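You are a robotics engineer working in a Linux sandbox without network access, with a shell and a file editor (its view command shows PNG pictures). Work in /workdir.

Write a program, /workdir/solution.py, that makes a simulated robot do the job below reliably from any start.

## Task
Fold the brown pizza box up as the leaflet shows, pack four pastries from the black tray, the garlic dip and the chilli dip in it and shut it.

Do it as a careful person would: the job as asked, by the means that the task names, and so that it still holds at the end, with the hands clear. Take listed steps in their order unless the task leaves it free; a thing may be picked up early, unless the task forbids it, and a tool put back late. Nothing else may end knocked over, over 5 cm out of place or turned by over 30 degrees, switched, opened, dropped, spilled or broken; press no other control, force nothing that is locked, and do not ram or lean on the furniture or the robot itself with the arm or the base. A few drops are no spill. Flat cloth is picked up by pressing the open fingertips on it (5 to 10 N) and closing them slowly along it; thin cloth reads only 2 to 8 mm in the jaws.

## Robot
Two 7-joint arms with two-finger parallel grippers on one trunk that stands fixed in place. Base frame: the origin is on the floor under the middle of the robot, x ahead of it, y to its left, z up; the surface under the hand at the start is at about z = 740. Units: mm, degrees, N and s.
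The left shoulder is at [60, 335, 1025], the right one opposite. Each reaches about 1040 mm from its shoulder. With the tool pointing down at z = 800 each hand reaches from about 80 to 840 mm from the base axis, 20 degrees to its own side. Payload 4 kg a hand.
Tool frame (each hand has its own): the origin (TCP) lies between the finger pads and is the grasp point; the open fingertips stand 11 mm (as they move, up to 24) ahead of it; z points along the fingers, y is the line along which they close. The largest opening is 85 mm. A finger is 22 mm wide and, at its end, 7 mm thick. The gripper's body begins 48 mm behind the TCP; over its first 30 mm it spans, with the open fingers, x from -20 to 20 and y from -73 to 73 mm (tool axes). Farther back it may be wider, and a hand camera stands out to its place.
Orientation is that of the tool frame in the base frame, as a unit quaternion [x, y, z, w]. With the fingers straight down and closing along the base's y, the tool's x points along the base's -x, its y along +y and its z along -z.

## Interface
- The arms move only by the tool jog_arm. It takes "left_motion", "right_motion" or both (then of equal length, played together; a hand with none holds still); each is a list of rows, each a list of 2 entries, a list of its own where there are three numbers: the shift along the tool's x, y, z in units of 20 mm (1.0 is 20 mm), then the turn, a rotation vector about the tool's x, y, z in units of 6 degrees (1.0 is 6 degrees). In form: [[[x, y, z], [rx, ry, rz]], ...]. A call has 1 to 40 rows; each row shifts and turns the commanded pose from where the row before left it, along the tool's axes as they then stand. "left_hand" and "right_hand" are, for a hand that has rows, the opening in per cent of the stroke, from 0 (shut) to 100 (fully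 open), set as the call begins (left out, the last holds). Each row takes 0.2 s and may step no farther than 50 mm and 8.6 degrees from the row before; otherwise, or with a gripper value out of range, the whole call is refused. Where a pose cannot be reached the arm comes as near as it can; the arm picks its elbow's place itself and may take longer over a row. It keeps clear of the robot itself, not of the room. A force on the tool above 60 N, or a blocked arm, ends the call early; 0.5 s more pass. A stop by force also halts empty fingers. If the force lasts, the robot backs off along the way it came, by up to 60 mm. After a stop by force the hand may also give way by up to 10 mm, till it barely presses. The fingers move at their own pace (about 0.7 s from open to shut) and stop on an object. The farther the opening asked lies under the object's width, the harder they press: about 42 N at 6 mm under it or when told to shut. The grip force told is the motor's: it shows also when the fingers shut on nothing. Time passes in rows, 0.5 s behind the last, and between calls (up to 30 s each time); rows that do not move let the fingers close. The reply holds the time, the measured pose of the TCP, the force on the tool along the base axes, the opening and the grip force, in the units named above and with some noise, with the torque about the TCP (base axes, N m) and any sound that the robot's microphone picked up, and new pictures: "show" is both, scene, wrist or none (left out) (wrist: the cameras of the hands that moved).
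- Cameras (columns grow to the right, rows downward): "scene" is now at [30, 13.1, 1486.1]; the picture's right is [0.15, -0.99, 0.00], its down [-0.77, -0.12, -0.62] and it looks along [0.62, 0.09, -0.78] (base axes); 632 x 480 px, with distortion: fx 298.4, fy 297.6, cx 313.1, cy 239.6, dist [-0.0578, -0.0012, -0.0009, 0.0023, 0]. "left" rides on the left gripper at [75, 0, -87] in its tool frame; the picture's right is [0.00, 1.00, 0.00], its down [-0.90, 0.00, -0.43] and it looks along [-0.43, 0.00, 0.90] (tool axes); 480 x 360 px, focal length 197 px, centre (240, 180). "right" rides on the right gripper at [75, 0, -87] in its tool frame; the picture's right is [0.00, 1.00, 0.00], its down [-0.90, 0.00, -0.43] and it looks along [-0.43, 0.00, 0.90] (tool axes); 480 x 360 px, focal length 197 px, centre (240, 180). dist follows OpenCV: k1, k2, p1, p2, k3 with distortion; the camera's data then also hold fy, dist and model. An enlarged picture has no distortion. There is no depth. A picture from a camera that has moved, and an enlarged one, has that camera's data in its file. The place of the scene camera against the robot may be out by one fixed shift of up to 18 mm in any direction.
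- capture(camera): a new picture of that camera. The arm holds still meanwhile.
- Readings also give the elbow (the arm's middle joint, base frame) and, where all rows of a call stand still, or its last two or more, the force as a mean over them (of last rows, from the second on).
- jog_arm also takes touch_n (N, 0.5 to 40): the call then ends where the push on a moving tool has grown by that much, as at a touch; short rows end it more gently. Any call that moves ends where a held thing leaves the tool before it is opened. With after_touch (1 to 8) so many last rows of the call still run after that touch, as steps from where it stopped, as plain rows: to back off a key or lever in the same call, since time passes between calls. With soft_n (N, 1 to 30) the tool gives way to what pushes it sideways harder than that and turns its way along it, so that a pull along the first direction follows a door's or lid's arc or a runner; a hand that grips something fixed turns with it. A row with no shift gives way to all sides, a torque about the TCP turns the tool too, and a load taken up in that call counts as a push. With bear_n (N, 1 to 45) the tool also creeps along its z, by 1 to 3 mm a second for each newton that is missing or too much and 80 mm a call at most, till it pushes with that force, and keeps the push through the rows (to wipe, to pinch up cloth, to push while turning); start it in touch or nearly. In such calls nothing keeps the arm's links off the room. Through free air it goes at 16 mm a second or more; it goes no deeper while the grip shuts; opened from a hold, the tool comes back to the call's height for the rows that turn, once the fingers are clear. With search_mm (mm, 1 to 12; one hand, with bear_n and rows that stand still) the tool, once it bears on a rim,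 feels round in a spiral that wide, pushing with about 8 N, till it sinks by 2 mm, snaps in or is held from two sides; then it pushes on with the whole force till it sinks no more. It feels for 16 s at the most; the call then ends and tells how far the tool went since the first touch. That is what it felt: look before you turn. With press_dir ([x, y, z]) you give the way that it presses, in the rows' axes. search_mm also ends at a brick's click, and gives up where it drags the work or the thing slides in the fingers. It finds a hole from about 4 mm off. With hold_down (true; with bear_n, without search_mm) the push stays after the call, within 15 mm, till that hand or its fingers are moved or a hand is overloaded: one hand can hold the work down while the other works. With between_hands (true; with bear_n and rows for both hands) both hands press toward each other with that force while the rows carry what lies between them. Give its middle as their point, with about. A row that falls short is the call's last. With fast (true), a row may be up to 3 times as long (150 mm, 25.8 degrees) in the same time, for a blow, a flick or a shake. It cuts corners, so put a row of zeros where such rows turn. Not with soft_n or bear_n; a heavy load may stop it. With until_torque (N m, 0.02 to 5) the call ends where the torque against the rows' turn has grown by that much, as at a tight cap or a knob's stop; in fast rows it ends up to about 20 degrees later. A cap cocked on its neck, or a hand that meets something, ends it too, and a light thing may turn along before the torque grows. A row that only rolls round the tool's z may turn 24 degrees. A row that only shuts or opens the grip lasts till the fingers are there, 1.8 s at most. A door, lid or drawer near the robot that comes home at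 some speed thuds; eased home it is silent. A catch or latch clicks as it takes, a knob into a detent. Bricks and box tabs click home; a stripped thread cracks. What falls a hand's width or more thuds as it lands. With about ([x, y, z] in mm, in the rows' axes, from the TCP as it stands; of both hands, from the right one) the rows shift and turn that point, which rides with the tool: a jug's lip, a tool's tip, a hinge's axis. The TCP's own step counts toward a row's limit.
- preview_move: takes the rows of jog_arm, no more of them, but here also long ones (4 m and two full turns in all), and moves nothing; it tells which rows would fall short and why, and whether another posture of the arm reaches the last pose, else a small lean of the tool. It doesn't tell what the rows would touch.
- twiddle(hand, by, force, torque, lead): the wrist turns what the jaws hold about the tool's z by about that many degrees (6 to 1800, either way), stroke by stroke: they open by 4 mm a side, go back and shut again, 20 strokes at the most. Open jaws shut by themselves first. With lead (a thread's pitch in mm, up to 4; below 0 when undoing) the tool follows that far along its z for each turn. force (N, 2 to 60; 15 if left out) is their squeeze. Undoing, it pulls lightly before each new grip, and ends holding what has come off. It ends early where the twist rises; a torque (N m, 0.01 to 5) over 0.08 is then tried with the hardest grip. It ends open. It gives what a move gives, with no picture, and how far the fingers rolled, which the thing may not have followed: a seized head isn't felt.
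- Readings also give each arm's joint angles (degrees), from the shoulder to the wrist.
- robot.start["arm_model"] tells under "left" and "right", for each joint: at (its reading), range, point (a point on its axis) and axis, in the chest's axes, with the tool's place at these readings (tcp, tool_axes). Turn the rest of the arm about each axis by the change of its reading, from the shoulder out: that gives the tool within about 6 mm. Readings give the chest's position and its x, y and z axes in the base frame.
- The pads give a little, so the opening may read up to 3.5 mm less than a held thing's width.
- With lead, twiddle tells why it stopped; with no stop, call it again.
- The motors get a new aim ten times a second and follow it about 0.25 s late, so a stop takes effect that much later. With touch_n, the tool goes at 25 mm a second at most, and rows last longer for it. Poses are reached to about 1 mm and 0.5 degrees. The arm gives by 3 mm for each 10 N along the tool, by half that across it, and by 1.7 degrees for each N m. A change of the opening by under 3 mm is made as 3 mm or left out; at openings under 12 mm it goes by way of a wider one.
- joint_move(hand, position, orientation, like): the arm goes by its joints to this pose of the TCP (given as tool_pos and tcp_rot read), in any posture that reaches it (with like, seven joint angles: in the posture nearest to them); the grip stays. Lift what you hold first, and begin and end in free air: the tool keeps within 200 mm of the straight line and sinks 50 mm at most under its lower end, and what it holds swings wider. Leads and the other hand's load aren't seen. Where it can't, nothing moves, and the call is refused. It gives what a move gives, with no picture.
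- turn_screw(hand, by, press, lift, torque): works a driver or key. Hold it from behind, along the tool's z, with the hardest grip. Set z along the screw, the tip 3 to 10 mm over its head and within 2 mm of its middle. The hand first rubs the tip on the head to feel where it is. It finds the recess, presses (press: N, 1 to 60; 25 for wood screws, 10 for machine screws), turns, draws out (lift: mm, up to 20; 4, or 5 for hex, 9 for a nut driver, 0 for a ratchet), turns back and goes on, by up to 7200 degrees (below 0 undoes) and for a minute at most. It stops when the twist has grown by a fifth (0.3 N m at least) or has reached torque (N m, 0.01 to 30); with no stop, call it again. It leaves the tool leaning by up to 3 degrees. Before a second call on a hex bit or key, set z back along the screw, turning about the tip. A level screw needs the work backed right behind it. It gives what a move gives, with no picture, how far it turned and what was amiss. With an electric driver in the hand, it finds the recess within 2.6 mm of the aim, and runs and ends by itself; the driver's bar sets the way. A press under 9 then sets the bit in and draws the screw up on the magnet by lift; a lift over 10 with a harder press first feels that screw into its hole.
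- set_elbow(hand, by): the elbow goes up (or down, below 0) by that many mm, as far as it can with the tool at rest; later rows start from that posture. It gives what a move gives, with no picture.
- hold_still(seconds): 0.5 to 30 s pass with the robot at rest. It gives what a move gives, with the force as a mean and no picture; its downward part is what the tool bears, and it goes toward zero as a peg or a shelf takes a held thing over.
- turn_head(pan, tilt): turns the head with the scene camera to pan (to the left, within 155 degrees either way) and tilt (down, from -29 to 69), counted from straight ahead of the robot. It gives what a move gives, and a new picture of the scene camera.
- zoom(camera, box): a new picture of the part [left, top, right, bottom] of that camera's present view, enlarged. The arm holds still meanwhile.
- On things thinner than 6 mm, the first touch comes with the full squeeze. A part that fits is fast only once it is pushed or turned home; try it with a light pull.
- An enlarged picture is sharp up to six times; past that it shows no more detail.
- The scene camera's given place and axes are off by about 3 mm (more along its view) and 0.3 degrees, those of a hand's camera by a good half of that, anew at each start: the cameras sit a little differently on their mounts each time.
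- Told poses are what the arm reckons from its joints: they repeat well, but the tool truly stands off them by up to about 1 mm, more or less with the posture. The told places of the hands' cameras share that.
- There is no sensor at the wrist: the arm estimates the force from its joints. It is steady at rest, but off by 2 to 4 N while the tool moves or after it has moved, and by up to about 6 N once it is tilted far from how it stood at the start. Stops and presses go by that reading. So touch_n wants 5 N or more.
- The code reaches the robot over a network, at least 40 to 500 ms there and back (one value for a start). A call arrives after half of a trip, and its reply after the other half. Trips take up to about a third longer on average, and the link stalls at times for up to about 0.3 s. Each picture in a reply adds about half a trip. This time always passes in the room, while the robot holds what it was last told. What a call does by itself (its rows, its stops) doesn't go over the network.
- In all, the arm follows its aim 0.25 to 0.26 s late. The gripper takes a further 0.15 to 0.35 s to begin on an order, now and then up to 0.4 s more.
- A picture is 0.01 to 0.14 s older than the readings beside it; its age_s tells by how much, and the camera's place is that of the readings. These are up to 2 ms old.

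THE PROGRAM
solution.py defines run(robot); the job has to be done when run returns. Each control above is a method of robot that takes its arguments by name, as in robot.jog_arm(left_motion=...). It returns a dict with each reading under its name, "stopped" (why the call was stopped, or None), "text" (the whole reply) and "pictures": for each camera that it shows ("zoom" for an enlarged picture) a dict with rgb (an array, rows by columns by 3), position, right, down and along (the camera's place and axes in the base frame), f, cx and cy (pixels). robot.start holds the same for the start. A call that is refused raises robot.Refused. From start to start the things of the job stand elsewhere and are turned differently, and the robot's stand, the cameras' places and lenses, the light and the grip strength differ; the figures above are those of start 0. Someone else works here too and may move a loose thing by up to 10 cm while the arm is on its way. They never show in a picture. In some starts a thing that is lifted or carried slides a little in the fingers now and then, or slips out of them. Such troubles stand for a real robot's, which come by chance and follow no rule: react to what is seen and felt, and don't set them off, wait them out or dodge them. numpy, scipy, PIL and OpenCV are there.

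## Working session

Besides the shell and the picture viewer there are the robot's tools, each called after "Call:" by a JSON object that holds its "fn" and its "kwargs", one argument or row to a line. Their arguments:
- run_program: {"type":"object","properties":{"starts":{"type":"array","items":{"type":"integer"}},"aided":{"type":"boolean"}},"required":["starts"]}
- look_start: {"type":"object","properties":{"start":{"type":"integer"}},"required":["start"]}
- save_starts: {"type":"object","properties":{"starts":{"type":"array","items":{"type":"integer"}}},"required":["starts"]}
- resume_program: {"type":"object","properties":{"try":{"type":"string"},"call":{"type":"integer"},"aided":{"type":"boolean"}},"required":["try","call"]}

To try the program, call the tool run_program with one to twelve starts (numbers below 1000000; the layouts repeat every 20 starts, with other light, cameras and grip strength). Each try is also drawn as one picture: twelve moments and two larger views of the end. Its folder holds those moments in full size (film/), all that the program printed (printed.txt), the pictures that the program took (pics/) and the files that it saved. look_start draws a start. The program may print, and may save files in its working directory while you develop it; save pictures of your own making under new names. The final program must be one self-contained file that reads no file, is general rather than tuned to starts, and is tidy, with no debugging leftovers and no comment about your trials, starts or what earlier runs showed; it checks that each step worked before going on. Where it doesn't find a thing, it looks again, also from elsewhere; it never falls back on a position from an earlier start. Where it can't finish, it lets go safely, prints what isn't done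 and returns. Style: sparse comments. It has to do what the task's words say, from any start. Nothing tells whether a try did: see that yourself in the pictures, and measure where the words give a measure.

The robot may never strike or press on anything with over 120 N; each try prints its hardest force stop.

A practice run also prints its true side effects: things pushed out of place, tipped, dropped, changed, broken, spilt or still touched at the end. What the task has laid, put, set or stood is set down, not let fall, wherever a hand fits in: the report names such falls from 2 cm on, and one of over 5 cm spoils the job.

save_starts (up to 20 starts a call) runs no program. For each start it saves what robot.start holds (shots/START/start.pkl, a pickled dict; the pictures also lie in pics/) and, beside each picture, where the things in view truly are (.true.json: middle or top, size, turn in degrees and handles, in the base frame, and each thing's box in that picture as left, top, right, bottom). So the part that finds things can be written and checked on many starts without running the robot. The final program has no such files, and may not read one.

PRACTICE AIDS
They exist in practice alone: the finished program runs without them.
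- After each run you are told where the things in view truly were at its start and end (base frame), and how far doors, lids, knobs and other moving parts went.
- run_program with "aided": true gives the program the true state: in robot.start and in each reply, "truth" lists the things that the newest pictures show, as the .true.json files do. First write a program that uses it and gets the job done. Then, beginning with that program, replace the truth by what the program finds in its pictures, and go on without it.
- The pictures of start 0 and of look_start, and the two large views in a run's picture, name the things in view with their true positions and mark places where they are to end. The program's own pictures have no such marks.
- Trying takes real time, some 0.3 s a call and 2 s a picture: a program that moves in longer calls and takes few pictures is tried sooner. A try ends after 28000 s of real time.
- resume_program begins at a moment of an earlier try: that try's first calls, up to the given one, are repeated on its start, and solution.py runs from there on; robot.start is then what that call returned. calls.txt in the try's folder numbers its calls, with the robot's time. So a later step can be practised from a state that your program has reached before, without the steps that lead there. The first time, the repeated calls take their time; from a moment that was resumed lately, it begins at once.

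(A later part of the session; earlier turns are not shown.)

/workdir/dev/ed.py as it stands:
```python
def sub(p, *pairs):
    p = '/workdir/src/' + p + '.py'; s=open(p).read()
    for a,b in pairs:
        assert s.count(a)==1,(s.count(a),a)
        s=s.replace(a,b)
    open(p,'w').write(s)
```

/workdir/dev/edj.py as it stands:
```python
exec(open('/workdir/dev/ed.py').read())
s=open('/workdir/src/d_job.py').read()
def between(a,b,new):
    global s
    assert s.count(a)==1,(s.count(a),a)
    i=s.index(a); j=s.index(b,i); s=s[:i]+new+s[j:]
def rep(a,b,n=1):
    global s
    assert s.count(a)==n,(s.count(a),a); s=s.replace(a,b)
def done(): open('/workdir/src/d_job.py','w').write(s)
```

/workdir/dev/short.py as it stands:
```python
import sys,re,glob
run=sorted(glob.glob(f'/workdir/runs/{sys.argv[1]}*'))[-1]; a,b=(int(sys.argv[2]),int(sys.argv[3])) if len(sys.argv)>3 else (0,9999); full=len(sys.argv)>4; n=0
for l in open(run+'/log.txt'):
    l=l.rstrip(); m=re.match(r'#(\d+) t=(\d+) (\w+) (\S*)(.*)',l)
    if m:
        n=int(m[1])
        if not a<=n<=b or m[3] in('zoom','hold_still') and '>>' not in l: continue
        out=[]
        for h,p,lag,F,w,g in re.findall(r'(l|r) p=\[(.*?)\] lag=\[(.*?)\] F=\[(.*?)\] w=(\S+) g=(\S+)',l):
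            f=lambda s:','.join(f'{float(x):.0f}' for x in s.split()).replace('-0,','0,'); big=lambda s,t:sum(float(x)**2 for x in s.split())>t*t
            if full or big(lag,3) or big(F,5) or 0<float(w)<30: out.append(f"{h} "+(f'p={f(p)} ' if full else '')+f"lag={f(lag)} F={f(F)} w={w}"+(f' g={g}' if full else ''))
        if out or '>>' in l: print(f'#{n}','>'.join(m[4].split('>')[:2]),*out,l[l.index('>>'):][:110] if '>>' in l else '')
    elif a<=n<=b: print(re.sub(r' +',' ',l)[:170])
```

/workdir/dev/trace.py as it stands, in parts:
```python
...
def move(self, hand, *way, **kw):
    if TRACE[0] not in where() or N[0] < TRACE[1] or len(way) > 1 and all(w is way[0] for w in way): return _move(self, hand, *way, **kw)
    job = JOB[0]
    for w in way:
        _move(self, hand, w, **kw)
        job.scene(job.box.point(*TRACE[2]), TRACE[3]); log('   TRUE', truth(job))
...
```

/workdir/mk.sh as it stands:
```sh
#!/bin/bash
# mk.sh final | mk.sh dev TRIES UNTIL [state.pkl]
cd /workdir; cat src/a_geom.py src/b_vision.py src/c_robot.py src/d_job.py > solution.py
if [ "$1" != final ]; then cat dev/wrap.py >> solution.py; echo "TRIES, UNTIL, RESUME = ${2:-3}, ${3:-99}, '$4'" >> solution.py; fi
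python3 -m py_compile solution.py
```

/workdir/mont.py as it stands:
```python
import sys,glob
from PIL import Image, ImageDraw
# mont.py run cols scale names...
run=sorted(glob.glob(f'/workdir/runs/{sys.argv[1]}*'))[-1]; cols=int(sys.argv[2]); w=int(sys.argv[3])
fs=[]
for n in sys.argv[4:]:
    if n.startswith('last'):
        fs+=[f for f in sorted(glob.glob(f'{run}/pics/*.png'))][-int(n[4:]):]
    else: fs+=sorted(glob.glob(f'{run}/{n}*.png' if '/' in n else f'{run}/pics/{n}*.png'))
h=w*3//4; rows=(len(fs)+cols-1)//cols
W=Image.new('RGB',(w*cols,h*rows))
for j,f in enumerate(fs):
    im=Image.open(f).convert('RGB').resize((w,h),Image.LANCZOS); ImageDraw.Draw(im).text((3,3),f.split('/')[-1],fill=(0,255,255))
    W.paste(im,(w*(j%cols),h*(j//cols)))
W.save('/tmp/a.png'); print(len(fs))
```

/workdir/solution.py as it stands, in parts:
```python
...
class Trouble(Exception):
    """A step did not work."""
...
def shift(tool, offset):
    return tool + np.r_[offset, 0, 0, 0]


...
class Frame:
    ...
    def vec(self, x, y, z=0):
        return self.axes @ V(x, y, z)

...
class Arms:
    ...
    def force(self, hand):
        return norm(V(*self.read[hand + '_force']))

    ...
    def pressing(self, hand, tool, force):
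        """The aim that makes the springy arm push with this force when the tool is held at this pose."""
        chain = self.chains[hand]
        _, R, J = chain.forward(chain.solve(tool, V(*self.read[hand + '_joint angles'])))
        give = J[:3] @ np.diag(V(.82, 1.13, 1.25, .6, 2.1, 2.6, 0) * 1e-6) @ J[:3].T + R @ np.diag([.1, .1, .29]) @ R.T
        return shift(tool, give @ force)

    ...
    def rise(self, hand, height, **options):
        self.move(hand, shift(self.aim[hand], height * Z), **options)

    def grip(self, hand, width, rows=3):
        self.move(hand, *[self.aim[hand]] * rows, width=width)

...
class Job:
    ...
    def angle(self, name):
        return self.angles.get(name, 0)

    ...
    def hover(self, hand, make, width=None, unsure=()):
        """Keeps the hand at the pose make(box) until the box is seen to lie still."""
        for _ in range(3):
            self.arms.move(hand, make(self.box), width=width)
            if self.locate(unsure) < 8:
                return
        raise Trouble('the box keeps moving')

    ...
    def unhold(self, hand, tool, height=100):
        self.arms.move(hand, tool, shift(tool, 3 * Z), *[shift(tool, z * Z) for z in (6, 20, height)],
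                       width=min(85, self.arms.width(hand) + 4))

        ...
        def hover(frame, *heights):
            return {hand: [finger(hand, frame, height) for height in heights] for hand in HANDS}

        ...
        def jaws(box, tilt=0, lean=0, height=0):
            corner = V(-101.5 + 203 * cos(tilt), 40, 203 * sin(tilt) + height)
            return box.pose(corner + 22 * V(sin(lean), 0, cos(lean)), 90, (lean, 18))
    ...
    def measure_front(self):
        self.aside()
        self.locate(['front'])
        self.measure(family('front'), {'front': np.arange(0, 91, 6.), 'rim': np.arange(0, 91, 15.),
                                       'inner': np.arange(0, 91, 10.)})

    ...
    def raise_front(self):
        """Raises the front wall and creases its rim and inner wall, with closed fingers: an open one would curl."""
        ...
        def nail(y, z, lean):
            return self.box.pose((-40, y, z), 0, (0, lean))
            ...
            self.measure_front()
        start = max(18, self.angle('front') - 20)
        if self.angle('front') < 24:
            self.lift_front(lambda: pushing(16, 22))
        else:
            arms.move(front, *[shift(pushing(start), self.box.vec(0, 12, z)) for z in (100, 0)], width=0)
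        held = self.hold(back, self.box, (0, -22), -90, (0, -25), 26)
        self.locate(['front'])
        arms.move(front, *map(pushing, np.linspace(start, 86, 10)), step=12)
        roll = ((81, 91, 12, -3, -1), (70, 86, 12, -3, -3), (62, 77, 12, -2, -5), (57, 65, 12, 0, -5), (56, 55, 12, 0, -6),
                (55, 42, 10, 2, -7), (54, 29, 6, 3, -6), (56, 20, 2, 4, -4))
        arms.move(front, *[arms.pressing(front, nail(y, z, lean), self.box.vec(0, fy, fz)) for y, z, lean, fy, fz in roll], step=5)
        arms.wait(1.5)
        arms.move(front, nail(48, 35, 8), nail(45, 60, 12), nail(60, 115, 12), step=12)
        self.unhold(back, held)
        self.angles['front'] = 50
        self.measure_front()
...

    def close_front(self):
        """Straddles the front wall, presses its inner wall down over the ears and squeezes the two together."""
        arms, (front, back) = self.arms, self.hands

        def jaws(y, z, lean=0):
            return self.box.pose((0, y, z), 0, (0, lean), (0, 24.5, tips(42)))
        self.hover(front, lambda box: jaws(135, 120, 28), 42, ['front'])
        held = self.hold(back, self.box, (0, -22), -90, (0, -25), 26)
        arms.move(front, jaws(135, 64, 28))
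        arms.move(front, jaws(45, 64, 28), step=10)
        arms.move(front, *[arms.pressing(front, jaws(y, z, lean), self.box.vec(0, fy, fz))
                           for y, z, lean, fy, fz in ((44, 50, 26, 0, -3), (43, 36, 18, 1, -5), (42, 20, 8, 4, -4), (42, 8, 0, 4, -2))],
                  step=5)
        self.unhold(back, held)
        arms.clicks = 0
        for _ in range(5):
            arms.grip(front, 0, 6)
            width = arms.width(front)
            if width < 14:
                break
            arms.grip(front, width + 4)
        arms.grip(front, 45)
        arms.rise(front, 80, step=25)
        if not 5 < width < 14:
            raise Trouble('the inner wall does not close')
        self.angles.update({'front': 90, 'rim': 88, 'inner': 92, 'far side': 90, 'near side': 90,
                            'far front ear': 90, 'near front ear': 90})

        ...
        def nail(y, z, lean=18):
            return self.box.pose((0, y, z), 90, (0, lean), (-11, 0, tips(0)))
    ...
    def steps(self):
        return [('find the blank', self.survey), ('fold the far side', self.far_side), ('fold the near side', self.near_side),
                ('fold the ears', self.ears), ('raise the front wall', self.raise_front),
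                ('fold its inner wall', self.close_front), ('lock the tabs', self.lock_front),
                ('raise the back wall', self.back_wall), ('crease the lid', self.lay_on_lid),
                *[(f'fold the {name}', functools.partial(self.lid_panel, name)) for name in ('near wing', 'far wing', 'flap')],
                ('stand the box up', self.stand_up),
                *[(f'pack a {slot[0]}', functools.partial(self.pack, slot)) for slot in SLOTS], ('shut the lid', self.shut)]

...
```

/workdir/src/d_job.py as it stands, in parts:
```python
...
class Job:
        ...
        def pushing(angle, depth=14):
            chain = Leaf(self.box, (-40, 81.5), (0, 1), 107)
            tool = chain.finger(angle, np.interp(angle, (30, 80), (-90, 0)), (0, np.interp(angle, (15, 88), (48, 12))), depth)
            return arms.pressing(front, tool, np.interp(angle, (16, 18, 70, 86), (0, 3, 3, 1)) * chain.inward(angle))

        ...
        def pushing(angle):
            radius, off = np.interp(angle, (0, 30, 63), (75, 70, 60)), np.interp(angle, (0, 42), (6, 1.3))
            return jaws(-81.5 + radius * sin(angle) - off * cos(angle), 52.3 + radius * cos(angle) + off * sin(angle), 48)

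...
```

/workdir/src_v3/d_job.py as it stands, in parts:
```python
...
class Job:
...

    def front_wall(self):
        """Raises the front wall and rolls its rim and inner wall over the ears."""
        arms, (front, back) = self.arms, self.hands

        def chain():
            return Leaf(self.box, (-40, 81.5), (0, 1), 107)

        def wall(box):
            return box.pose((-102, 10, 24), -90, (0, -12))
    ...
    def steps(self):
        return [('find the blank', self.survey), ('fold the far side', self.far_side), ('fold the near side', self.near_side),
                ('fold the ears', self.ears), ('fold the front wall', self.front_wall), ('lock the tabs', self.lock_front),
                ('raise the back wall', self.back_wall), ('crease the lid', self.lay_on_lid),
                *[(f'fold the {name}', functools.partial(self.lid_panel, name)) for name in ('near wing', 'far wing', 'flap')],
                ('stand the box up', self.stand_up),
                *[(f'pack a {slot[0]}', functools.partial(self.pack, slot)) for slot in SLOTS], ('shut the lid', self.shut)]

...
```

```bash
cd /workdir; ls runs | tail -3; cat dev/trace.py; cat dev/tr.py; grep "^#11[0-3]" runs/067_start215/log.txt | cut -c1-420
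```

```text
065_start213
066_start210
067_start215

# TRACE = (step name, first call): one call a waypoint, with a picture and the true angles after each
_move = Arms.move
JOB = []
_init = Job.__init__
def init(self, robot): _init(self, robot); JOB.append(self)
Job.__init__ = init
def move(self, hand, *way, **kw):
    if TRACE[0] not in where() or N[0] < TRACE[1] or len(way) > 1 and all(w is way[0] for w in way): return _move(self, hand, *way, **kw)
    job = JOB[0]
    for w in way:
        _move(self, hand, w, **kw)
        job.scene(job.box.point(*TRACE[2]), TRACE[3]); log('   TRUE', truth(job))
Arms.move = move
import sys,re,glob,cv2,numpy as np
# tr.py RUN a b [picks]: trace lines, and a montage of the pictures after these calls
run=sorted(glob.glob(f'/workdir/runs/{sys.argv[1]}*'))[-1]; a,b=int(sys.argv[2]),int(sys.argv[3]); n=0; zs=[]; last=''
for l in open(run+'/log.txt'):
    m=re.match(r'#(\d+) t=\d+ (\w+) (\S*)(.*)',l)
    if m:
        n=int(m[1])
        if m[2]=='zoom': zs.append(n)
        else:
            f=lambda s:','.join(f'{float(x):.0f}' for x in s.split()).replace('-0,','0,')
            last=f'#{n} '+m[3].split('>')[0].split(':')[-1]+' '+' '.join(f'{h} {f(p)} lag={f(g)} F={f(F)} w={w}' for h,p,g,F,w in re.findall(r'(l|r) p=\[(.*?)\] lag=\[(.*?)\] F=\[(.*?)\] w=(\S+)',m[4]))
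    elif 'TRUE' in l and a<=n<=b: print(last,'|',re.sub(r' +',' ',l.replace('TRUE','').replace('tilt=0','')).strip())
ps=sorted(glob.glob(run+'/pics/*zoom.png'),key=lambda f:int(f.split('/')[-1].split('_')[0]))[-len(zs):]; zs=zs[-len(ps):]
if len(sys.argv)>4:
    ims=[]
    for k in sys.argv[4].split(','):
        im=cv2.resize(cv2.imread(ps[zs.index(int(k)+1)]),(400,300)); cv2.putText(im,k,(5,20),0,.7,(0,0,255),2); ims.append(im)
    while len(ims)%3: ims.append(ims[0]*0)
    cv2.imwrite('/tmp/a.png',np.vstack([np.hstack(ims[i:i+3]) for i in range(0,len(ims),3)]))
#110 t=269 jog_arm raise_front:1148>hold:909 r p=[501.8 -48.9 736.4 -90.8  -0.3 -25. ] lag=[ 4.1  3.  20.2] F=[-0.9  0.  35.5] w=85.8 g=2.9 
#111 t=269 zoom raise_front:1149>locate:1677>locate:851>scene:795 
#112 t=276 jog_arm raise_front:1150 l p=[471.7  78.7 857.3  -0.9   0.2  13. ] lag=[ 0.6  0.6 -0. ] F=[0.6 1.3 0.1] w=0.0 g=31.3 
#113 t=282 jog_arm raise_front:1153 l p=[470.8  37.8 781.4  -0.9   0.    2. ] lag=[ 1.1 -2.9 40.3] F=[-0.9  4.   5.4] w=0.0 g=30.7 >> stops so far: 1, the hardest at 64 N | stopped in row 24 (left hand): the force on the tool passed its limit at 64 N (the readings are from after the stop); the commanded pose is now the measured one
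```

```bash
cd /workdir; ./mk.sh dev 1 5 /workdir/runs/059_start215/state4.pkl; cat dev/trace.py >> solution.py; echo "TRACE = ('raise_front', 111, (0,70,40), 150)" >> solution.py
```

```text
(no output)
```

Call:
{"fn": "resume_program", "kwargs": {
  "try": "059_start215",
  "call": 96,
  "aided": true
}}

```text
start 215: the program ran to its end; ended at 303 s after 54 calls; force stops 1, the hardest at 63 N; side effects: none; picture: runs/068_start215/film.png
truly, at the start (base frame, mm): brown pizza box middle [512.0, -27.0, 741.0], turned 177.0 degrees; pastry middle [474.0, 405.0, 755.0], turned 62.0 degrees; brown pizza box inside top [512.0, -29.0, 743.0], turned 177.0 degrees; pastry middle [589.0, 332.0, 755.0], turned 56.0 degrees; pastry middle [531.0, 369.0, 755.0], turned 59.0 degrees; pastry middle [646.0, 296.0, 755.0], turned 53.0 degrees; garlic dip middle [611.0, -423.0, 756.0], turned 48.0 degrees; chilli dip middle [678.0, -483.0, 756.0], turned 48.0 degrees; black tray middle [560.0, 351.0, 745.0], turned 58.0 degrees; brown pizza box inner wall middle [522.0, 137.0, 741.0], turned to -0.0 degrees (shut 90.0, open 0.0); brown pizza box wall top middle [521.0, 109.0, 741.0], turned to -0.0 degrees (shut 90.0, open 0.0); brown pizza box lid middle [500.0, -236.0, 741.0], turned to 0.0 degrees (shut 90.0, open 0.0); brown pizza box front wall middle [519.0, 80.0, 741.0], turned to -0.0 degrees (shut 90.0, open 0.0); brown pizza box back wall middle [506.0, -134.0, 741.0], turned to -0.0 degrees (shut 90.0, open 0.0); brown pizza box left front ear middle [646.0, 72.0, 741.0], turned to -0.0 degrees (shut 90.0, open 0.0); brown pizza box left lid wing middle [616.0, -246.0, 741.0], turned to 0.0 degrees (shut 90.0, open 0.0)
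truly, at the end (base frame, mm): brown pizza box middle [508.0, -48.0, 741.0], turned 179.0 degrees; pastry middle [474.0, 405.0, 755.0], turned 62.0 degrees; brown pizza box inside top [508.0, -50.0, 743.0], turned 179.0 degrees; pastry middle [589.0, 332.0, 755.0], turned 56.0 degrees; pastry middle [531.0, 369.0, 755.0], turned 59.0 degrees; pastry middle [646.0, 296.0, 755.0], turned 53.0 degrees; garlic dip middle [611.0, -424.0, 756.0], turned 48.0 degrees; chilli dip middle [678.0, -484.0, 756.0], turned 48.0 degrees; brown pizza box inner wall middle [510.0, 57.0, 812.0], turned to 29.6 degrees (shut 90.0, open 0.0); brown pizza box wall top middle [510.0, 66.0, 785.0], turned to 29.9 degrees (shut 90.0, open 0.0); brown pizza box right front ear middle [435.0, 35.0, 769.0], turned to 83.8 degrees (shut 90.0, open 0.0); brown pizza box front wall middle [510.0, 50.0, 762.0], turned to 51.4 degrees (shut 90.0, open 0.0); brown pizza box right back ear middle [431.0, -127.0, 769.0], turned to 84.4 degrees (shut 90.0, open 0.0); brown pizza box left back ear middle [581.0, -130.0, 769.0], turned to 86.3 degrees (shut 90.0, open 0.0); brown pizza box right side middle [404.0, -46.0, 767.0], turned to 85.5 degrees (shut 90.0, open 0.0); brown pizza box left side middle [611.0, -50.0, 767.0], turned to 85.6 degrees (shut 90.0, open 0.0)
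truly, parts that move: brown pizza box inner wall turns from 90 (shut) to 0 (open) degrees: -0 at the start, -0 to 50.9 on the way, 29.6 at the end; brown pizza box wall top turns from 90 (shut) to 0 (open) degrees: -0 at the start, -0.2 to 60.8 on the way, 29.9 at the end; brown pizza box lid turns from 90 (shut) to 0 (open) degrees: 0 at the start, -0.6 to 0 on the way, -0.6 at the end; brown pizza box front wall turns from 90 (shut) to 0 (open) degrees: -0 at the start, -0.1 to 93.5 on the way, 51.4 at the end; brown pizza box back wall turns from 90 (shut) to 0 (open) degrees: -0 at the start, -0 to 4.1 on the way, 1.2 at the end; brown pizza box left front ear turns from 90 (shut) to 0 (open) degrees: -0 at the start, -0 to 93.5 on the way, 83.8 at the end; brown pizza box left lid wing turns from 90 (shut) to 0 (open) degrees: 0 at the start, 0 to 0.1 on the way, 0.1 at the end; brown pizza box lid flap turns from 90 (shut) to 0 (open) degrees: 0 at the start, 0 to 0 on the way, 0 at the end
TROUBLE #146 stopped in row 2 (left hand): the force on the tool passed its limit at 63 N (the readings are from after the stop); the commanded pose is now the mea ['raise_front:1153', 'move:1724', 'move:679']
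FAILED raise the front wall stopped in row 2 (left hand): the force on the tool passed its limit at 63 N (the readings are from after the stop); the commanded pose is now the measured one
```

```bash
cd /workdir; python3 dev/tr.py 068 111 170 | cut -c1-200
```

```text
#112 1150 l 473,176,774,-91,1,46 lag=0,1,1 F=-1,0,-1 w=0.0 | err=[1.8 0.8],0.2 Rs=87 Ls=84 Rbe=84 Lbe=86 fw=13 wt=7 iw=6
#114 1150 l 472,171,788,-91,1,43 lag=0,1,0 F=2,3,-2 w=0.0 | err=[1.8 0.8],0.2 Rs=86 Ls=84 Rbe=84 Lbe=86 fw=18 wt=8 iw=7
#116 1150 l 472,165,800,-85,0,39 lag=-1,0,0 F=1,3,-4 w=0.0 | err=[1.8 0.8],0.2 Rs=84 Ls=83 Rbe=84 Lbe=86 fw=25 wt=9 iw=8
#118 1150 l 472,157,812,-72,0,35 lag=0,0,-0 F=1,1,-3 w=0.0 | err=[0.8 0.8],0.2 Rs=82 Rfe=73 Rbe=84 Lbe=86 fw=32 wt=9 iw=8
#120 1150 l 472,147,823,-58,0,32 lag=0,0,0 F=1,2,-2 w=0.0 | err=[0.8 0.8],0.2 Rs=80 Rfe=75 Rbe=84 Lbe=86 fw=41 wt=9 iw=8
#122 1150 l 472,136,833,-44,0,28 lag=0,0,0 F=0,3,-2 w=0.0 | err=[0.8 0.8],0.2 Rs=78 Rfe=77 Rbe=84 Lbe=86 fw=49 wt=8 iw=7
#124 1150 l 472,122,842,-31,0,24 lag=1,0,1 F=0,1,-1 w=0.0 | err=[0.8 0.8],0.2 Rs=78 Rfe=80 Rbe=84 Lbe=86 fw=58 wt=8 iw=7
#126 1150 l 471,108,849,-17,0,20 lag=1,1,0 F=1,2,-3 w=0.0 | err=[0.8 0.8],0.2 Rs=78 Rfe=83 Rbe=84 Lbe=86 fw=67 wt=7 iw=6
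#128 1150 l 471,93,854,-4,0,17 lag=0,0,0 F=-1,2,-1 w=0.0 | err=[0.8 0.8],0.2 Rs=78 Rfe=85 Rbe=84 Lbe=86 fw=75 wt=7 iw=6
#130 1150 l 471,79,857,-1,0,13 lag=1,1,1 F=0,2,-2 w=0.0 | err=[0.8 0.8],0.2 Rs=78 Rfe=87 Rbe=84 Lbe=86 fw=82 wt=7 iw=6
#132 1153 l 470,63,854,-1,0,12 lag=0,0,1 F=4,3,1 w=0.0 | err=[0.8 0.8],0.2 Rs=78 Rfe=92 Rbe=84 Lbe=86 fw=91 wt=7 iw=6
#134 1153 l 470,52,848,-1,0,12 lag=0,0,2 F=1,4,3 w=0.0 | err=[0.8 0.8],0.2 Rs=78 Rfe=100 Rbe=84 Lbe=86 fw=92 wt=14 iw=12
#136 1153 l 470,45,838,-1,0,12 lag=1,1,3 F=0,3,6 w=0.0 | err=[0.8 0.8],0.2 Rs=78 Rfe=106 Rbe=84 Lbe=86 fw=94 wt=25 iw=13
#138 1153 l 470,41,826,-1,0,12 lag=1,-2,5 F=1,2,6 w=0.0 | err=[0.8 0.8],0.2 Rs=78 Rfe=105 Rbe=84 Lbe=86 fw=93 wt=47 iw=13
#140 1153 l 470,40,815,-1,0,12 lag=1,-3,9 F=1,1,13 w=0.0 | err=[0.8 0.8],0.2 Rs=83 Rfe=105 Rbe=84 Lbe=86 fw=92 wt=61 iw=15
#142 1153 l 470,40,802,-1,0,10 lag=1,-3,19 F=-4,4,30 w=0.0 | err=[0.8 0.8],0.2 Rs=83 Rfe=104 Rbe=84 Lbe=86 fw=92 wt=53 iw=38
#144 1153 l 470,38,789,-1,0,6 lag=1,-2,29 F=-9,10,50 w=0.0 | err=[0.8 0.8],0.2 Rs=84 Rfe=103 Rbe=84 Lbe=86 fw=92 wt=49 iw=51
```

```bash
cd /workdir; python3 dev/short.py 067 137 156 full | sed 's/>> stops.*//' | cut -c1-150; grep -n "def front_wall" -A42 src_v3/d_job.py | sed -n 20,43p; ls runs/067_start215/film; python3 mont.py 067 3 420 film/08 film/09 film/10
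```

```text
#137 close_front:1170 l p=513,103,812,-3,2,28 lag=-1,0,1 F=0,-2,-1 w=41.6 g=0.0 
#138 close_front:1171 l p=508,13,812,-3,2,28 lag=0,1,1 F=3,4,-0 w=42.0 g=1.2 
#139 close_front:1172 l p=508,6,768,-3,0,0 lag=0,-1,1 F=0,0,0 w=42.0 g=1.2 
#140 close_front:1175>unhold:913 r p=502,-90,852,-93,-1,-25 lag=0,1,0 F=2,1,0 w=84.7 g=0.0 
#141 close_front:1178 l p=508,6,768,-3,0,0 lag=0,0,0 F=0,2,-0 w=38.8 g=38.7 
#142 close_front:1182 l p=508,6,768,-3,0,0 lag=0,0,0 F=0,1,-0 w=47.2 g=17.7 
#143 close_front:1178 l p=508,6,768,-3,0,0 lag=0,0,0 F=0,2,-0 w=46.9 g=38.4 
#144 close_front:1182 l p=508,6,768,-3,0,0 lag=0,0,0 F=0,2,-0 w=52.8 g=5.3 
#145 close_front:1178 l p=508,6,768,-3,0,0 lag=0,0,0 F=2,0,1 w=52.8 g=16.0 
#146 close_front:1182 l p=508,6,768,-3,0,0 lag=0,0,1 F=2,0,1 w=56.7 g=0.1 
#147 close_front:1178 l p=508,6,768,-3,0,0 lag=0,0,1 F=2,1,2 w=47.9 g=22.2 
#148 close_front:1182 l p=508,6,768,-3,0,0 lag=0,0,1 F=2,0,0 w=54.9 g=3.5 
#149 close_front:1178 l p=508,6,768,-3,0,0 lag=0,0,0 F=2,0,0 w=46.9 g=21.6 
#150 close_front:1182 l p=508,6,768,-3,0,0 lag=0,0,1 F=2,0,0 w=53.5 g=3.4 
#151 close_front:1183 l p=508,6,768,-3,0,0 lag=0,0,0 F=2,0,0 w=47.9 g=4.5 
#152 close_front:1184 l p=508,6,848,-3,0,0 lag=0,0,0 F=2,2,-1 w=47.6 g=5.7 
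TROUBLE the inner wall does not close ['close_front:1186']
 EST Rs=82 Ls=85 Rfe=70 Lfe=70 Rbe=86 Lbe=86 fw=54 wt=0 iw=90 clicks 0 edge 350.0
#153  r p=501,-109,893,-93,-1,-25 lag=0,0,-0 F=1,1,-0 w=84.7 g=0.1 
#154  r p=501,-109,900,-93,-1,-25 lag=0,0,-1 F=1,1,-1 w=84.7 g=0.0 
#155  l p=508,6,894,-3,0,0 lag=0,0,0 F=2,-3,-1 w=47.6 g=6.3 
#156  l p=508,6,900,-3,0,0 lag=-1,0,-0 F=2,-1,-2 w=47.6 g=7.2 
416-        arms.move(back, shift(wall(self.box), self.box.vec(2, 0, 12)), step=8)
417-        arms.release(back, 45)
418-        arms.rise(back, 70)
419-        held = self.hold(back, self.box, (0, -30), -90, (0, -13), 26)
420-        self.locate(['front'])
421-        arms.move(front, *[arms.pressing(front, chain().finger(angle, np.interp(angle, (30, 80), (-90, 0)),
422-                                                               (0, np.interp(angle, (15, 88), (48, 12)))), 3 * chain().inward(angle))
423-                           for angle in np.linspace(18, 88, 10)], step=12)
424-        arms.move(front, jaws(108, 95, 8))
425-        arms.grip(front, 38)
426-        arms.move(front, jaws(88, 95, 8), step=8)
427-        roll = [arms.pressing(front, jaws(y, z, lean), self.box.vec(0, fy, fz))
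428-                for y, z, lean, fy, fz in ((70, 93, 6, -5, -2), (54, 83, 3, -4, -4), (45, 68, 0, -1, -6), (43, 54, 0, 0, -8),
429-                                           (43, 38, 0, 3, -7), (43, 14, 0, 5, -4), (43, 8, 0, 5, -2))]
430-        arms.move(front, *roll, step=5)
431-        for _ in range(3):
432-            # A finger that has curled in on the wall shows as a wider opening.
433-            if arms.width(front) > 40.5:
434-                arms.move(front, jaws(43, 45), step=8)
435-                arms.move(front, *roll[-3:], step=5)
436-        self.unhold(back, held)
437-        arms.clicks = 0
438-        for _ in range(5):
439-            arms.grip(front, 0, 6)
00_0s.png
01_22s.png
02_46s.png
03_76s.png
04_95s.png
05_122s.png
06_154s.png
07_198s.png
08_234s.png
09_276s.png
10_353s.png
11_408s.png
3
```

View /tmp/a.png

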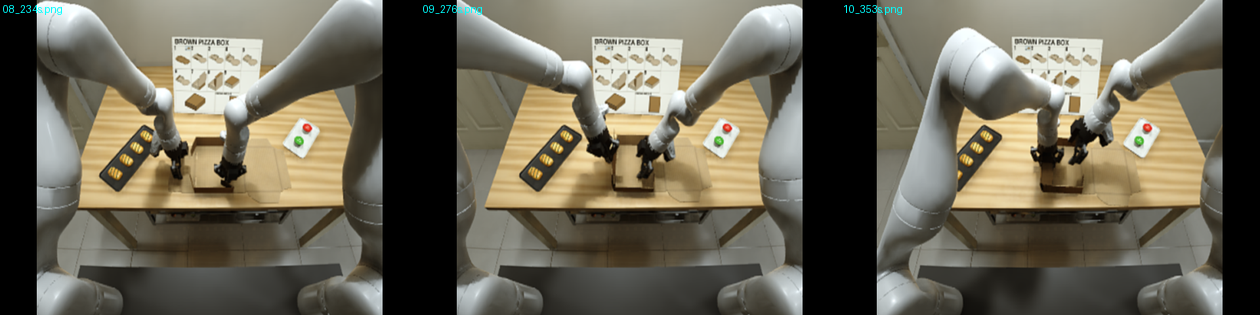

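```bash
cd /workdir; cat > /tmp/e.py <<'E'
exec(open('/workdir/dev/edj.py').read())
between("        arms.move(front, *map(pushing, np.linspace(start, 86, 10)), step=12)","    def close_front(self):","""        # The first rise wedges the ears up; they settle when the wall is let back.
        arms.move(front, *map(pushing, [*np.linspace(start, 86, 10), 75, 64, 53, 42, 53, 64, 75, 86]), step=12)
        for y, z, lean, fy, fz in ((81, 91, 12, -3, -1), (70, 86, 12, -3, -3), (62, 77, 12, -2, -5), (57, 65, 12, 0, -5),
                                   (56, 55, 12, 0, -6), (55, 42, 10, 2, -7), (54, 29, 6, 3, -6), (56, 20, 2, 4, -4)):
            arms.move(front, arms.pressing(front, nail(y, z, lean), self.box.vec(0, fy, fz)), step=5)
            caught = arms.force(front) > 20
            if caught:
                break
        arms.move(front, shift(arms.aim[front], self.box.vec(0, -10, 18)), nail(45, 65, 12), nail(60, 115, 12), step=12)
        self.unhold(back, held)
        self.angles['front'] = 50
        self.measure_front()
        if caught or self.angle('front') < 30 or self.angle('rim') + self.angle('inner') < 50:
            raise Trouble('the front wall has not taken its creases')

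""")
rep("    def close_front(self):","    def front_wall(self):")
rep("""        self.hover(front, lambda box: jaws(135, 120, 28), 42, ['front'])
""","""        self.raise_front()
        self.hover(front, lambda box: jaws(135, 120, 28), 42, ['front'])
""")
rep("""        arms.grip(front, 45)
        arms.rise(front, 80, step=25)""","""        arms.grip(front, min(85, width + 36))
        arms.rise(front, 80, step=25)""")
rep("""('raise the front wall', self.raise_front),
                ('fold its inner wall', self.close_front), ""","""('fold the front wall', self.front_wall),
                """)
done()
E
python3 /tmp/e.py; ./mk.sh dev 2 6 /workdir/runs/059_start215/state4.pkl; cat dev/trace.py >> solution.py; echo "TRACE = ('raise_front', 111, (0,70,40), 150)" >> solution.py
```

```text
(no output)
```

Call:
{"fn": "resume_program", "kwargs": {
  "try": "059_start215",
  "call": 96,
  "aided": true
}}

```text
start 215: the program ran to its end; ended at 452 s after 189 calls; force stops 0; side effects: none; picture: runs/069_start215/film.png
truly, at the start (base frame, mm): brown pizza box middle [512.0, -27.0, 741.0], turned 177.0 degrees; pastry middle [474.0, 405.0, 755.0], turned 62.0 degrees; brown pizza box inside top [512.0, -29.0, 743.0], turned 177.0 degrees; pastry middle [589.0, 332.0, 755.0], turned 56.0 degrees; pastry middle [531.0, 369.0, 755.0], turned 59.0 degrees; pastry middle [646.0, 296.0, 755.0], turned 53.0 degrees; garlic dip middle [611.0, -423.0, 756.0], turned 48.0 degrees; chilli dip middle [678.0, -483.0, 756.0], turned 48.0 degrees; black tray middle [560.0, 351.0, 745.0], turned 58.0 degrees; brown pizza box inner wall middle [522.0, 137.0, 741.0], turned to -0.0 degrees (shut 90.0, open 0.0); brown pizza box wall top middle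 [521.0, 109.0, 741.0], turned to -0.0 degrees (shut 90.0, open 0.0); brown pizza box lid middle [500.0, -236.0, 741.0], turned to 0.0 degrees (shut 90.0, open 0.0); brown pizza box front wall middle [519.0, 80.0, 741.0], turned to -0.0 degrees (shut 90.0, open 0.0); brown pizza box back wall middle [506.0, -134.0, 741.0], turned to -0.0 degrees (shut 90.0, open 0.0); brown pizza box left front ear middle [646.0, 72.0, 741.0], turned to -0.0 degrees (shut 90.0, open 0.0); brown pizza box left lid wing middle [616.0, -246.0, 741.0], turned to 0.0 degrees (shut 90.0, open 0.0)
truly, at the end (base frame, mm): brown pizza box middle [508.0, -28.0, 741.0], turned -180.0 degrees; pastry middle [474.0, 405.0, 755.0], turned 62.0 degrees; brown pizza box inside top [508.0, -30.0, 743.0], turned -180.0 degrees; pastry middle [589.0, 332.0, 755.0], turned 56.0 degrees; pastry middle [531.0, 369.0, 755.0], turned 59.0 degrees; pastry middle [646.0, 296.0, 755.0], turned 53.0 degrees; garlic dip middle [611.0, -423.0, 756.0], turned 48.0 degrees; chilli dip middle [678.0, -483.0, 756.0], turned 48.0 degrees; brown pizza box wall top middle [508.0, 51.0, 793.0], turned to 83.0 degrees (shut 90.0, open 0.0); brown pizza box left front ear middle [580.0, 51.0, 767.0], turned to 89.6 degrees (shut 90.0, open 0.0); brown pizza box inner wall middle [508.0, 47.0, 768.0], turned to 96.1 degrees (shut 90.0, open 0.0); brown pizza box front wall middle [508.0, 54.0, 767.0], turned to 89.5 degrees (shut 90.0, open 0.0); brown pizza box left side middle [610.0, -28.0, 767.0], turned to 89.8 degrees (shut 90.0, open 0.0); brown pizza box lid middle [509.0, -237.0, 742.0], turned to -1.0 degrees (shut 90.0, open 0.0); brown pizza box right front ear middle [435.0, 50.0, 767.0], turned to 89.6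 degrees (shut 90.0, open 0.0); brown pizza box lid flap middle [509.0, -335.0, 742.0], turned to 0.3 degrees (shut 90.0, open 0.0)
truly, parts that move: brown pizza box inner wall turns from 90 (shut) to 0 (open) degrees: -0 at the start, -0 to 109.5 on the way, 96.1 at the end; brown pizza box wall top turns from 90 (shut) to 0 (open) degrees: -0 at the start, -0.2 to 84.5 on the way, 83 at the end; brown pizza box lid turns from 90 (shut) to 0 (open) degrees: 0 at the start, -1 to 0 on the way, -1 at the end; brown pizza box front wall turns from 90 (shut) to 0 (open) degrees: -0 at the start, -0.1 to 94 on the way, 89.5 at the end; brown pizza box back wall turns from 90 (shut) to 0 (open) degrees: -0 at the start, -0 to 4.1 on the way, 1.1 at the end; brown pizza box left front ear turns from 90 (shut) to 0 (open) degrees: -0 at the start, -0 to 90 on the way, 89.6 at the end; brown pizza box left lid wing turns from 90 (shut) to 0 (open) degrees: 0 at the start, 0 to 0.1 on the way, 0.1 at the end; brown pizza box lid flap turns from 90 (shut) to 0 (open) degrees: 0 at the start, 0 to 0.3 on the way, 0.3 at the end
TROUBLE #177 the front wall has not taken its creases ['front_wall:1171', 'raise_front:1163']
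```

```bash
cd /workdir; python3 dev/tr.py 069 129 175 | cut -c1-200 | sed 's/Rbe=.. //; s/Lbe=.. //; s/err=\[.*\],\S*//'; python3 dev/short.py 069 170 200
```

```text
#128 1171 l 472,93,854,-4,0,17 lag=0,1,1 F=0,2,-2 w=0.0 |  Rs=78 Rfe=85 fw=75 wt=7 iw=6
#130 1171 l 471,80,857,-1,0,13 lag=0,0,1 F=3,2,-3 w=0.0 |  Rs=78 Rfe=88 fw=82 wt=6 iw=6
#132 1171 l 472,100,852,-10,0,18 lag=0,0,1 F=3,1,-1 w=0.0 |  Rs=78 Rfe=85 fw=73 wt=5 iw=5
#134 1171 l 472,122,842,-30,0,24 lag=1,0,1 F=1,2,-2 w=0.0 |  Rs=78 Rfe=82 fw=62 wt=4 iw=4
#136 1171 l 472,141,830,-49,0,29 lag=0,0,0 F=1,3,-0 w=0.0 |  Rs=78 Rfe=78 fw=51 wt=3 iw=3
#138 1171 l 473,156,814,-69,0,35 lag=0,0,1 F=3,0,1 w=0.0 |  Rs=78 Rfe=73 fw=41
#140 1171 l 472,141,830,-49,0,29 lag=0,0,1 F=0,0,-1 w=0.0 |  Rs=77 Rfe=78 fw=52
#142 1171 l 472,122,842,-30,0,24 lag=1,0,0 F=3,2,-2 w=0.0 |  Rs=77 Rfe=82 fw=64 wt=3 iw=2
#144 1171 l 472,100,852,-10,0,18 lag=0,0,1 F=1,2,-2 w=0.0 |  Rs=77 Rfe=85 fw=74 wt=4 iw=3
#146 1171 l 471,80,857,-1,0,13 lag=0,1,1 F=1,1,-1 w=0.0 |  Rs=77 Rfe=88 fw=83 wt=5 iw=4
#148 1171 l 471,63,854,-1,0,12 lag=0,1,1 F=2,2,1 w=0.0 |  Rs=77 Rfe=92 fw=91 wt=7 iw=6
#150 1171 l 470,52,848,-1,0,12 lag=0,1,2 F=2,4,2 w=0.0 |  Rs=77 Rfe=102 fw=93 wt=13 iw=11
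#152 1171 l 470,45,838,-1,0,12 lag=1,0,4 F=1,4,6 w=0.0 |  Rs=77 Rfe=107 fw=94 wt=24 iw=13
#154 1171 l 470,41,826,-1,0,12 lag=1,-2,5 F=0,1,9 w=0.0 |  Rs=78 Rfe=106 fw=94 wt=46 iw=13
#156 1171 l 470,40,815,-1,0,12 lag=1,-3,9 F=0,1,13 w=0.0 |  Rs=83 Rfe=107 fw=92 wt=63 iw=13
#158 1171 l 470,40,802,-1,0,10 lag=1,-3,19 F=-3,2,30 w=0.0 |  Rs=84 Rfe=106 fw=92 wt=56 iw=33
#160 1171 l 470,30,820,-1,0,10 lag=0,0,3 F=2,4,3 w=0.0 |  Rs=84 Rfe=100 fw=91 wt=60 iw=26
#162 1171 l 471,29,829,-1,0,12 lag=0,0,1 F=2,2,0 w=0.0 |  Rs=84 Rfe=95 fw=91 wt=51 iw=22
#164 1171 l 471,44,879,-1,0,12 lag=0,0,1 F=1,2,-1 w=0.0 |  Rs=84 Ls=84 Rfe=83 wt=31 iw=13
#166 1171 r 506,-46,752,-91,0,-25 lag=0,1,4 F=-1,1,10 w=85.8 |  Rs=84 Ls=84 Rfe=83 wt=31 iw=13
#168 1171 r 506,-46,755,-91,0,-25 lag=0,1,2 F=1,2,5 w=85.0 |  Rs=84 Ls=84 Rfe=83 wt=31 iw=13
#170 1171 r 506,-46,758,-91,0,-25 lag=0,0,-0 F=0,1,1 w=84.7 |  Rs=84 Ls=84 Rfe=83 wt=31 iw=13
#172 1171 r 506,-46,772,-91,0,-25 lag=0,0,0 F=2,1,0 w=84.7 |  Rs=84 Ls=84 Rfe=83 wt=31 iw=13
#174 1171 r 506,-46,852,-91,0,-25 lag=0,0,-1 F=1,1,2 w=84.7 |  Rs=84 Rfe=83 fw=51 wt=31 iw=13
 TRUE err=[1. 1.3],0.2 tilt=0 Rs=84 Ls=84 Rfe=83 Rbe=84 Lbe=86 wt=31 iw=13
 TRUE err=[1. 1.3],0.2 tilt=0 Rs=84 Ls=84 Rfe=83 Rbe=84 Lbe=86 wt=31 iw=13
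 TRUE err=[1. 1.3],0.2 tilt=0 Rs=84 Rfe=83 Rbe=84 Lbe=86 fw=51 wt=31 iw=13
 LOC [510. -22.],-0.7 moved=1 score=0.72 err=[1. 1.],0.3 tilt=0 Rfe=83 Lfe=83 fw=51 wt=31 iw=13
TROUBLE the front wall has not taken its creases ['front_wall:1171', 'raise_front:1163']
 EST Rs=82 Ls=85 Rfe=70 Lfe=70 Rbe=86 Lbe=86 fw=48 wt=30 iw=20 clicks 0 edge 350.0
 LOC [510.2 -22. ],-0.7 moved=0 score=0.87 err=[1.2 1. ],0.3 tilt=0 Rfe=83 Lfe=83 fw=51 wt=31 iw=13
 TRUE err=[1.2 1. ],0.3 tilt=0 Rfe=83 Lfe=83 fw=51 wt=31 iw=13
 TRUE err=[1.2 1. ],0.3 tilt=0 Rfe=83 Lfe=83 fw=51 wt=31 iw=13
 TRUE err=[1.2 1. ],0.3 tilt=0 Ls=84 Rfe=83 Rbe=84 Lbe=86 fw=51 wt=31 iw=13
 TRUE err=[1.2 1. ],0.3 tilt=0 Rs=84 Ls=84 Rbe=84 Lbe=86 fw=51 wt=31 iw=13
#192 front_wall:1171>raise_front:1148 r lag=3,2,20 F=-2,-1,37 w=85.8 
 TRUE err=[1.2 1. ],0.3 tilt=0 Rs=84 Ls=84 Rbe=84 Lbe=86 fw=51 wt=31 iw=13
 LOC [510.2 -22.7],-0.6 moved=1 score=0.68 err=[1.2 0.3],0.4 tilt=0 Rs=84 Ls=84 Rbe=84 Lbe=86 fw=51 wt=31 iw=13
 TRUE err=[1.2 0.3],0.4 tilt=0 Rs=84 Ls=84 Rbe=84 Lbe=86 fw=51 wt=31 iw=13
 TRUE err=[1.2 0.3],0.4 tilt=0 Rs=84 Ls=84 Rbe=84 Lbe=86 fw=51 wt=31 iw=13
 TRUE err=[1.2 0.3],0.4 tilt=0 Rs=84 Ls=84 Rbe=84 Lbe=86 fw=51 wt=31 iw=13
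```

```bash
cd /workdir; python3 dev/tr.py 069 205 250 | cut -c1-200 | sed 's/Rbe=.. //; s/Lbe=.. //; s/err=\[.*\],\S*//' | grep " l "; python3 dev/short.py 069 250 300 | grep -v TRUE
```

```text
#205 1171 l 472,127,838,-36,0,26 lag=0,0,0 F=1,-2,-3 w=0.0 |  Ls=84 Rfe=83 fw=51 wt=31 iw=13
#207 1171 l 471,115,845,-25,0,22 lag=0,1,-0 F=2,0,-1 w=0.0 |  Ls=84 Rfe=83 fw=51 wt=31 iw=13
#209 1171 l 471,103,851,-13,0,19 lag=1,0,-0 F=2,2,-1 w=0.0 |  Ls=84 Rfe=83 fw=52 wt=31 iw=13
#211 1171 l 471,90,855,-1,0,16 lag=0,1,-0 F=1,1,-1 w=0.0 |  Ls=83 Rfe=84 fw=58 wt=32 iw=14
#213 1171 l 471,79,857,-1,0,13 lag=0,0,-0 F=3,0,-0 w=0.0 |  Ls=83 Rfe=85 fw=63 wt=33 iw=14
#215 1171 l 471,99,852,-10,0,18 lag=0,0,0 F=0,0,-2 w=0.0 |  Ls=83 Rfe=82 fw=54 wt=32 iw=14
#217 1171 l 472,120,842,-29,0,24 lag=0,0,-0 F=2,0,-2 w=0.0 |  Ls=83 Rfe=82 fw=52 wt=31 iw=14
#219 1171 l 472,140,830,-49,0,29 lag=0,0,-0 F=0,0,-1 w=0.0 |  Ls=83 Rfe=82 fw=51 wt=31 iw=14
#221 1171 l 472,155,814,-69,0,35 lag=1,1,-0 F=0,-1,-1 w=0.0 |  Rs=83 Ls=83 fw=51 wt=31 iw=14
#223 1171 l 472,140,830,-49,0,29 lag=1,0,0 F=0,0,-2 w=0.0 |  Ls=83 Rfe=82 fw=51 wt=31 iw=14
#225 1171 l 472,120,842,-29,0,24 lag=0,0,-0 F=2,-2,-1 w=0.0 |  Ls=83 Rfe=82 fw=51 wt=31 iw=14
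#227 1171 l 471,99,852,-10,0,18 lag=0,1,0 F=0,-1,-1 w=0.0 |  Ls=83 Rfe=82 fw=53 wt=32 iw=14
#229 1171 l 471,79,857,-1,0,13 lag=1,1,-0 F=1,0,-2 w=0.0 |  Ls=82 Rfe=84 fw=64 wt=33 iw=14
#231 1171 l 471,62,854,-1,0,12 lag=0,1,0 F=1,0,-3 w=0.0 |  Ls=82 Rfe=86 fw=70 wt=37 iw=15
#233 1171 l 470,51,848,-1,0,12 lag=0,1,0 F=4,0,-1 w=0.0 |  Ls=82 Rfe=86 fw=74 wt=44 iw=18
#235 1171 l 470,44,838,-1,0,12 lag=1,0,1 F=0,1,2 w=0.0 |  Ls=82 Rfe=86 fw=75 wt=54 iw=23
#237 1171 l 470,40,826,-1,0,12 lag=1,0,2 F=0,0,4 w=0.0 |  Ls=82 Rfe=87 fw=75 wt=64 iw=28
#239 1171 l 470,39,815,-1,0,12 lag=1,-2,4 F=0,-3,7 w=0.0 |  Rs=86 Rfe=88 fw=76 wt=70 iw=35
#241 1171 l 470,39,802,-1,0,10 lag=1,-3,8 F=-2,-2,15 w=0.0 |  Rs=90 Rfe=89 fw=78 wt=66 iw=55
#243 1171 l 470,37,789,-1,0,6 lag=1,-3,4 F=0,-3,5 w=0.0 |  Rs=90 Rfe=90 fw=88 wt=76 iw=79
#245 1171 l 470,38,781,-1,0,2 lag=1,-4,3 F=1,-4,5 w=0.0 |  Rs=90 Rfe=90 fw=89 wt=84 iw=80
#247 1171 l 470,28,799,-1,0,2 lag=0,-1,-0 F=1,-3,2 w=0.0 |  Rs=90 Rfe=89 fw=84 wt=69 iw=65
#249 1171 l 471,28,829,-1,0,12 lag=1,0,-0 F=0,0,1 w=0.0 |  Rs=90 Rfe=88 fw=67 wt=53 iw=50
#253 front_wall:1171>raise_front:1159 r lag=0,0,5 F=0,1,9 w=85.8 
#255 front_wall:1171>raise_front:1159 r lag=0,0,2 F=0,1,6 w=85.0 
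 LOC [510. -22.2],-0.5 moved=1 score=0.54 err=[1. 0.8],0.6 tilt=0 Rfe=87 Lfe=87 fw=52 wt=43 iw=42
 LOC [509.8 -22.2],-0.5 moved=0 score=0.59 err=[0.8 0.8],0.6 tilt=0 Rs=90 Rfe=87 Lfe=87 fw=52 wt=43 iw=42
#269 front_wall:1173>hold:909 r lag=2,4,20 F=-1,-1,36 w=85.8 
#274 front_wall:1182 l lag=0,0,0 F=1,1,-2 w=9.1 
 EST Rs=90 Ls=90 Rfe=90 Lfe=90 Rbe=86 Lbe=86 fw=90 wt=88 iw=92 clicks 0 edge 350.0
=== 5 lock the tabs from call 276
 LOC [510. -29.5],-0.4 moved=7 score=0.76 err=[0. 0.5],0.6 tilt=0 Rs=90 Rfe=90 Lfe=90 fw=90 wt=71 iw=108
#280 lock_front:1202 l lag=3,-2,14 F=2,2,21 w=0.0 >> heard: click, click
#283 lock_front:1202 l lag=3,-2,16 F=0,1,22 w=0.0 
 EST Rs=90 Ls=90 Rfe=90 Lfe=90 Rbe=86 Lbe=86 fw=90 wt=88 iw=92 clicks 2 edge 350.0
```

```bash
cd /workdir; cat > /tmp/e.py <<'E'
exec(open('/workdir/dev/edj.py').read())
between("        # The first rise wedges","            caught = ","""        arms.move(front, *map(pushing, np.linspace(start, 86, 10)), step=12)
        roll = [arms.pressing(front, nail(y, z, lean), self.box.vec(0, fy, fz))
                for y, z, lean, fy, fz in ((81, 91, 12, -3, -1), (70, 86, 12, -3, -3), (62, 77, 12, -2, -5),
                                           (57, 65, 12, 0, -5), (56, 55, 12, 0, -6), (55, 42, 10, 2, -7),
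                                           (54, 29, 6, 3, -6), (56, 20, 2, 4, -4))]
        # Half a roll first: with the rim bent, the inner wall comes down on the ears without pushing them in.
        arms.move(front, *roll[:5], step=6)
        arms.move(front, *roll[3::-1], pushing(75), *roll[:4], step=10)
        for tool in roll[4:]:
            arms.move(front, tool, step=5)
""")
rep("caught = arms.force(front) > 20","caught = arms.force(front) > 22")
done()
E
python3 /tmp/e.py; ./mk.sh dev 2 6 /workdir/runs/059_start215/state4.pkl
```

```text
(no output)
```

Call:
{"fn": "resume_program", "kwargs": {
  "try": "059_start215",
  "call": 96,
  "aided": true
}}

```text
start 215: the program ran to its end; ended at 342 s after 47 calls; force stops 0; side effects: none; picture: runs/070_start215/film.png
truly, at the start (base frame, mm): brown pizza box middle [512.0, -27.0, 741.0], turned 177.0 degrees; pastry middle [474.0, 405.0, 755.0], turned 62.0 degrees; brown pizza box inside top [512.0, -29.0, 743.0], turned 177.0 degrees; pastry middle [589.0, 332.0, 755.0], turned 56.0 degrees; pastry middle [531.0, 369.0, 755.0], turned 59.0 degrees; pastry middle [646.0, 296.0, 755.0], turned 53.0 degrees; garlic dip middle [611.0, -423.0, 756.0], turned 48.0 degrees; chilli dip middle [678.0, -483.0, 756.0], turned 48.0 degrees; black tray middle [560.0, 351.0, 745.0], turned 58.0 degrees; brown pizza box inner wall middle [522.0, 137.0, 741.0], turned to -0.0 degrees (shut 90.0, open 0.0); brown pizza box wall top middle [521.0, 109.0, 741.0], turned to -0.0 degrees (shut 90.0, open 0.0); brown pizza box lid middle [500.0, -236.0, 741.0], turned to 0.0 degrees (shut 90.0, open 0.0); brown pizza box front wall middle [519.0, 80.0, 741.0], turned to -0.0 degrees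 (shut 90.0, open 0.0); brown pizza box back wall middle [506.0, -134.0, 741.0], turned to -0.0 degrees (shut 90.0, open 0.0); brown pizza box left front ear middle [646.0, 72.0, 741.0], turned to -0.0 degrees (shut 90.0, open 0.0); brown pizza box left lid wing middle [616.0, -246.0, 741.0], turned to 0.0 degrees (shut 90.0, open 0.0)
truly, at the end (base frame, mm): brown pizza box middle [509.0, -29.0, 741.0], turned 179.0 degrees; pastry middle [474.0, 405.0, 755.0], turned 62.0 degrees; brown pizza box inside top [509.0, -31.0, 743.0], turned 179.0 degrees; pastry middle [589.0, 332.0, 755.0], turned 56.0 degrees; pastry middle [531.0, 369.0, 755.0], turned 59.0 degrees; pastry middle [646.0, 296.0, 755.0], turned 53.0 degrees; garlic dip middle [611.0, -423.0, 756.0], turned 48.0 degrees; chilli dip middle [678.0, -483.0, 756.0], turned 48.0 degrees; brown pizza box wall top middle [510.0, 49.0, 793.0], turned to 85.6 degrees (shut 90.0, open 0.0); brown pizza box left front ear middle [582.0, 48.0, 767.0], turned to 89.6 degrees (shut 90.0, open 0.0); brown pizza box inner wall middle [510.0, 45.0, 768.0], turned to 93.6 degrees (shut 90.0, open 0.0); brown pizza box front wall middle [510.0, 53.0, 767.0], turned to 89.4 degrees (shut 90.0, open 0.0); brown pizza box left side middle [611.0, -30.0, 767.0], turned to 89.9 degrees (shut 90.0, open 0.0); brown pizza box lid middle [507.0, -238.0, 742.0], turned to -1.1 degrees (shut 90.0, open 0.0); brown pizza box right front ear middle [438.0, 50.0, 767.0], turned to 89.6 degrees (shut 90.0, open 0.0); brown pizza box lid flap middle [506.0, -336.0, 742.0], turned to 0.2 degrees (shut 90.0, open 0.0)
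truly, parts that move: brown pizza box inner wall turns from 90 (shut) to 0 (open) degrees: -0 at the start, -0 to 110.1 on the way, 93.6 at the end; brown pizza box wall top turns from 90 (shut) to 0 (open) degrees: -0 at the start, -0.2 to 97.4 on the way, 85.6 at the end; brown pizza box lid turns from 90 (shut) to 0 (open) degrees: 0 at the start, -1.1 to 0 on the way, -1.1 at the end; brown pizza box front wall turns from 90 (shut) to 0 (open) degrees: -0 at the start, -0.1 to 91.5 on the way, 89.4 at the end; brown pizza box back wall turns from 90 (shut) to 0 (open) degrees: -0 at the start, -0 to 4 on the way, 1.3 at the end; brown pizza box left front ear turns from 90 (shut) to 0 (open) degrees: -0 at the start, -0 to 90 on the way, 89.6 at the end; brown pizza box left lid wing turns from 90 (shut) to 0 (open) degrees: 0 at the start, 0 to 0.1 on the way, 0.1 at the end; brown pizza box lid flap turns from 90 (shut) to 0 (open) degrees: 0 at the start, 0 to 0.2 on the way, 0.2 at the end
```

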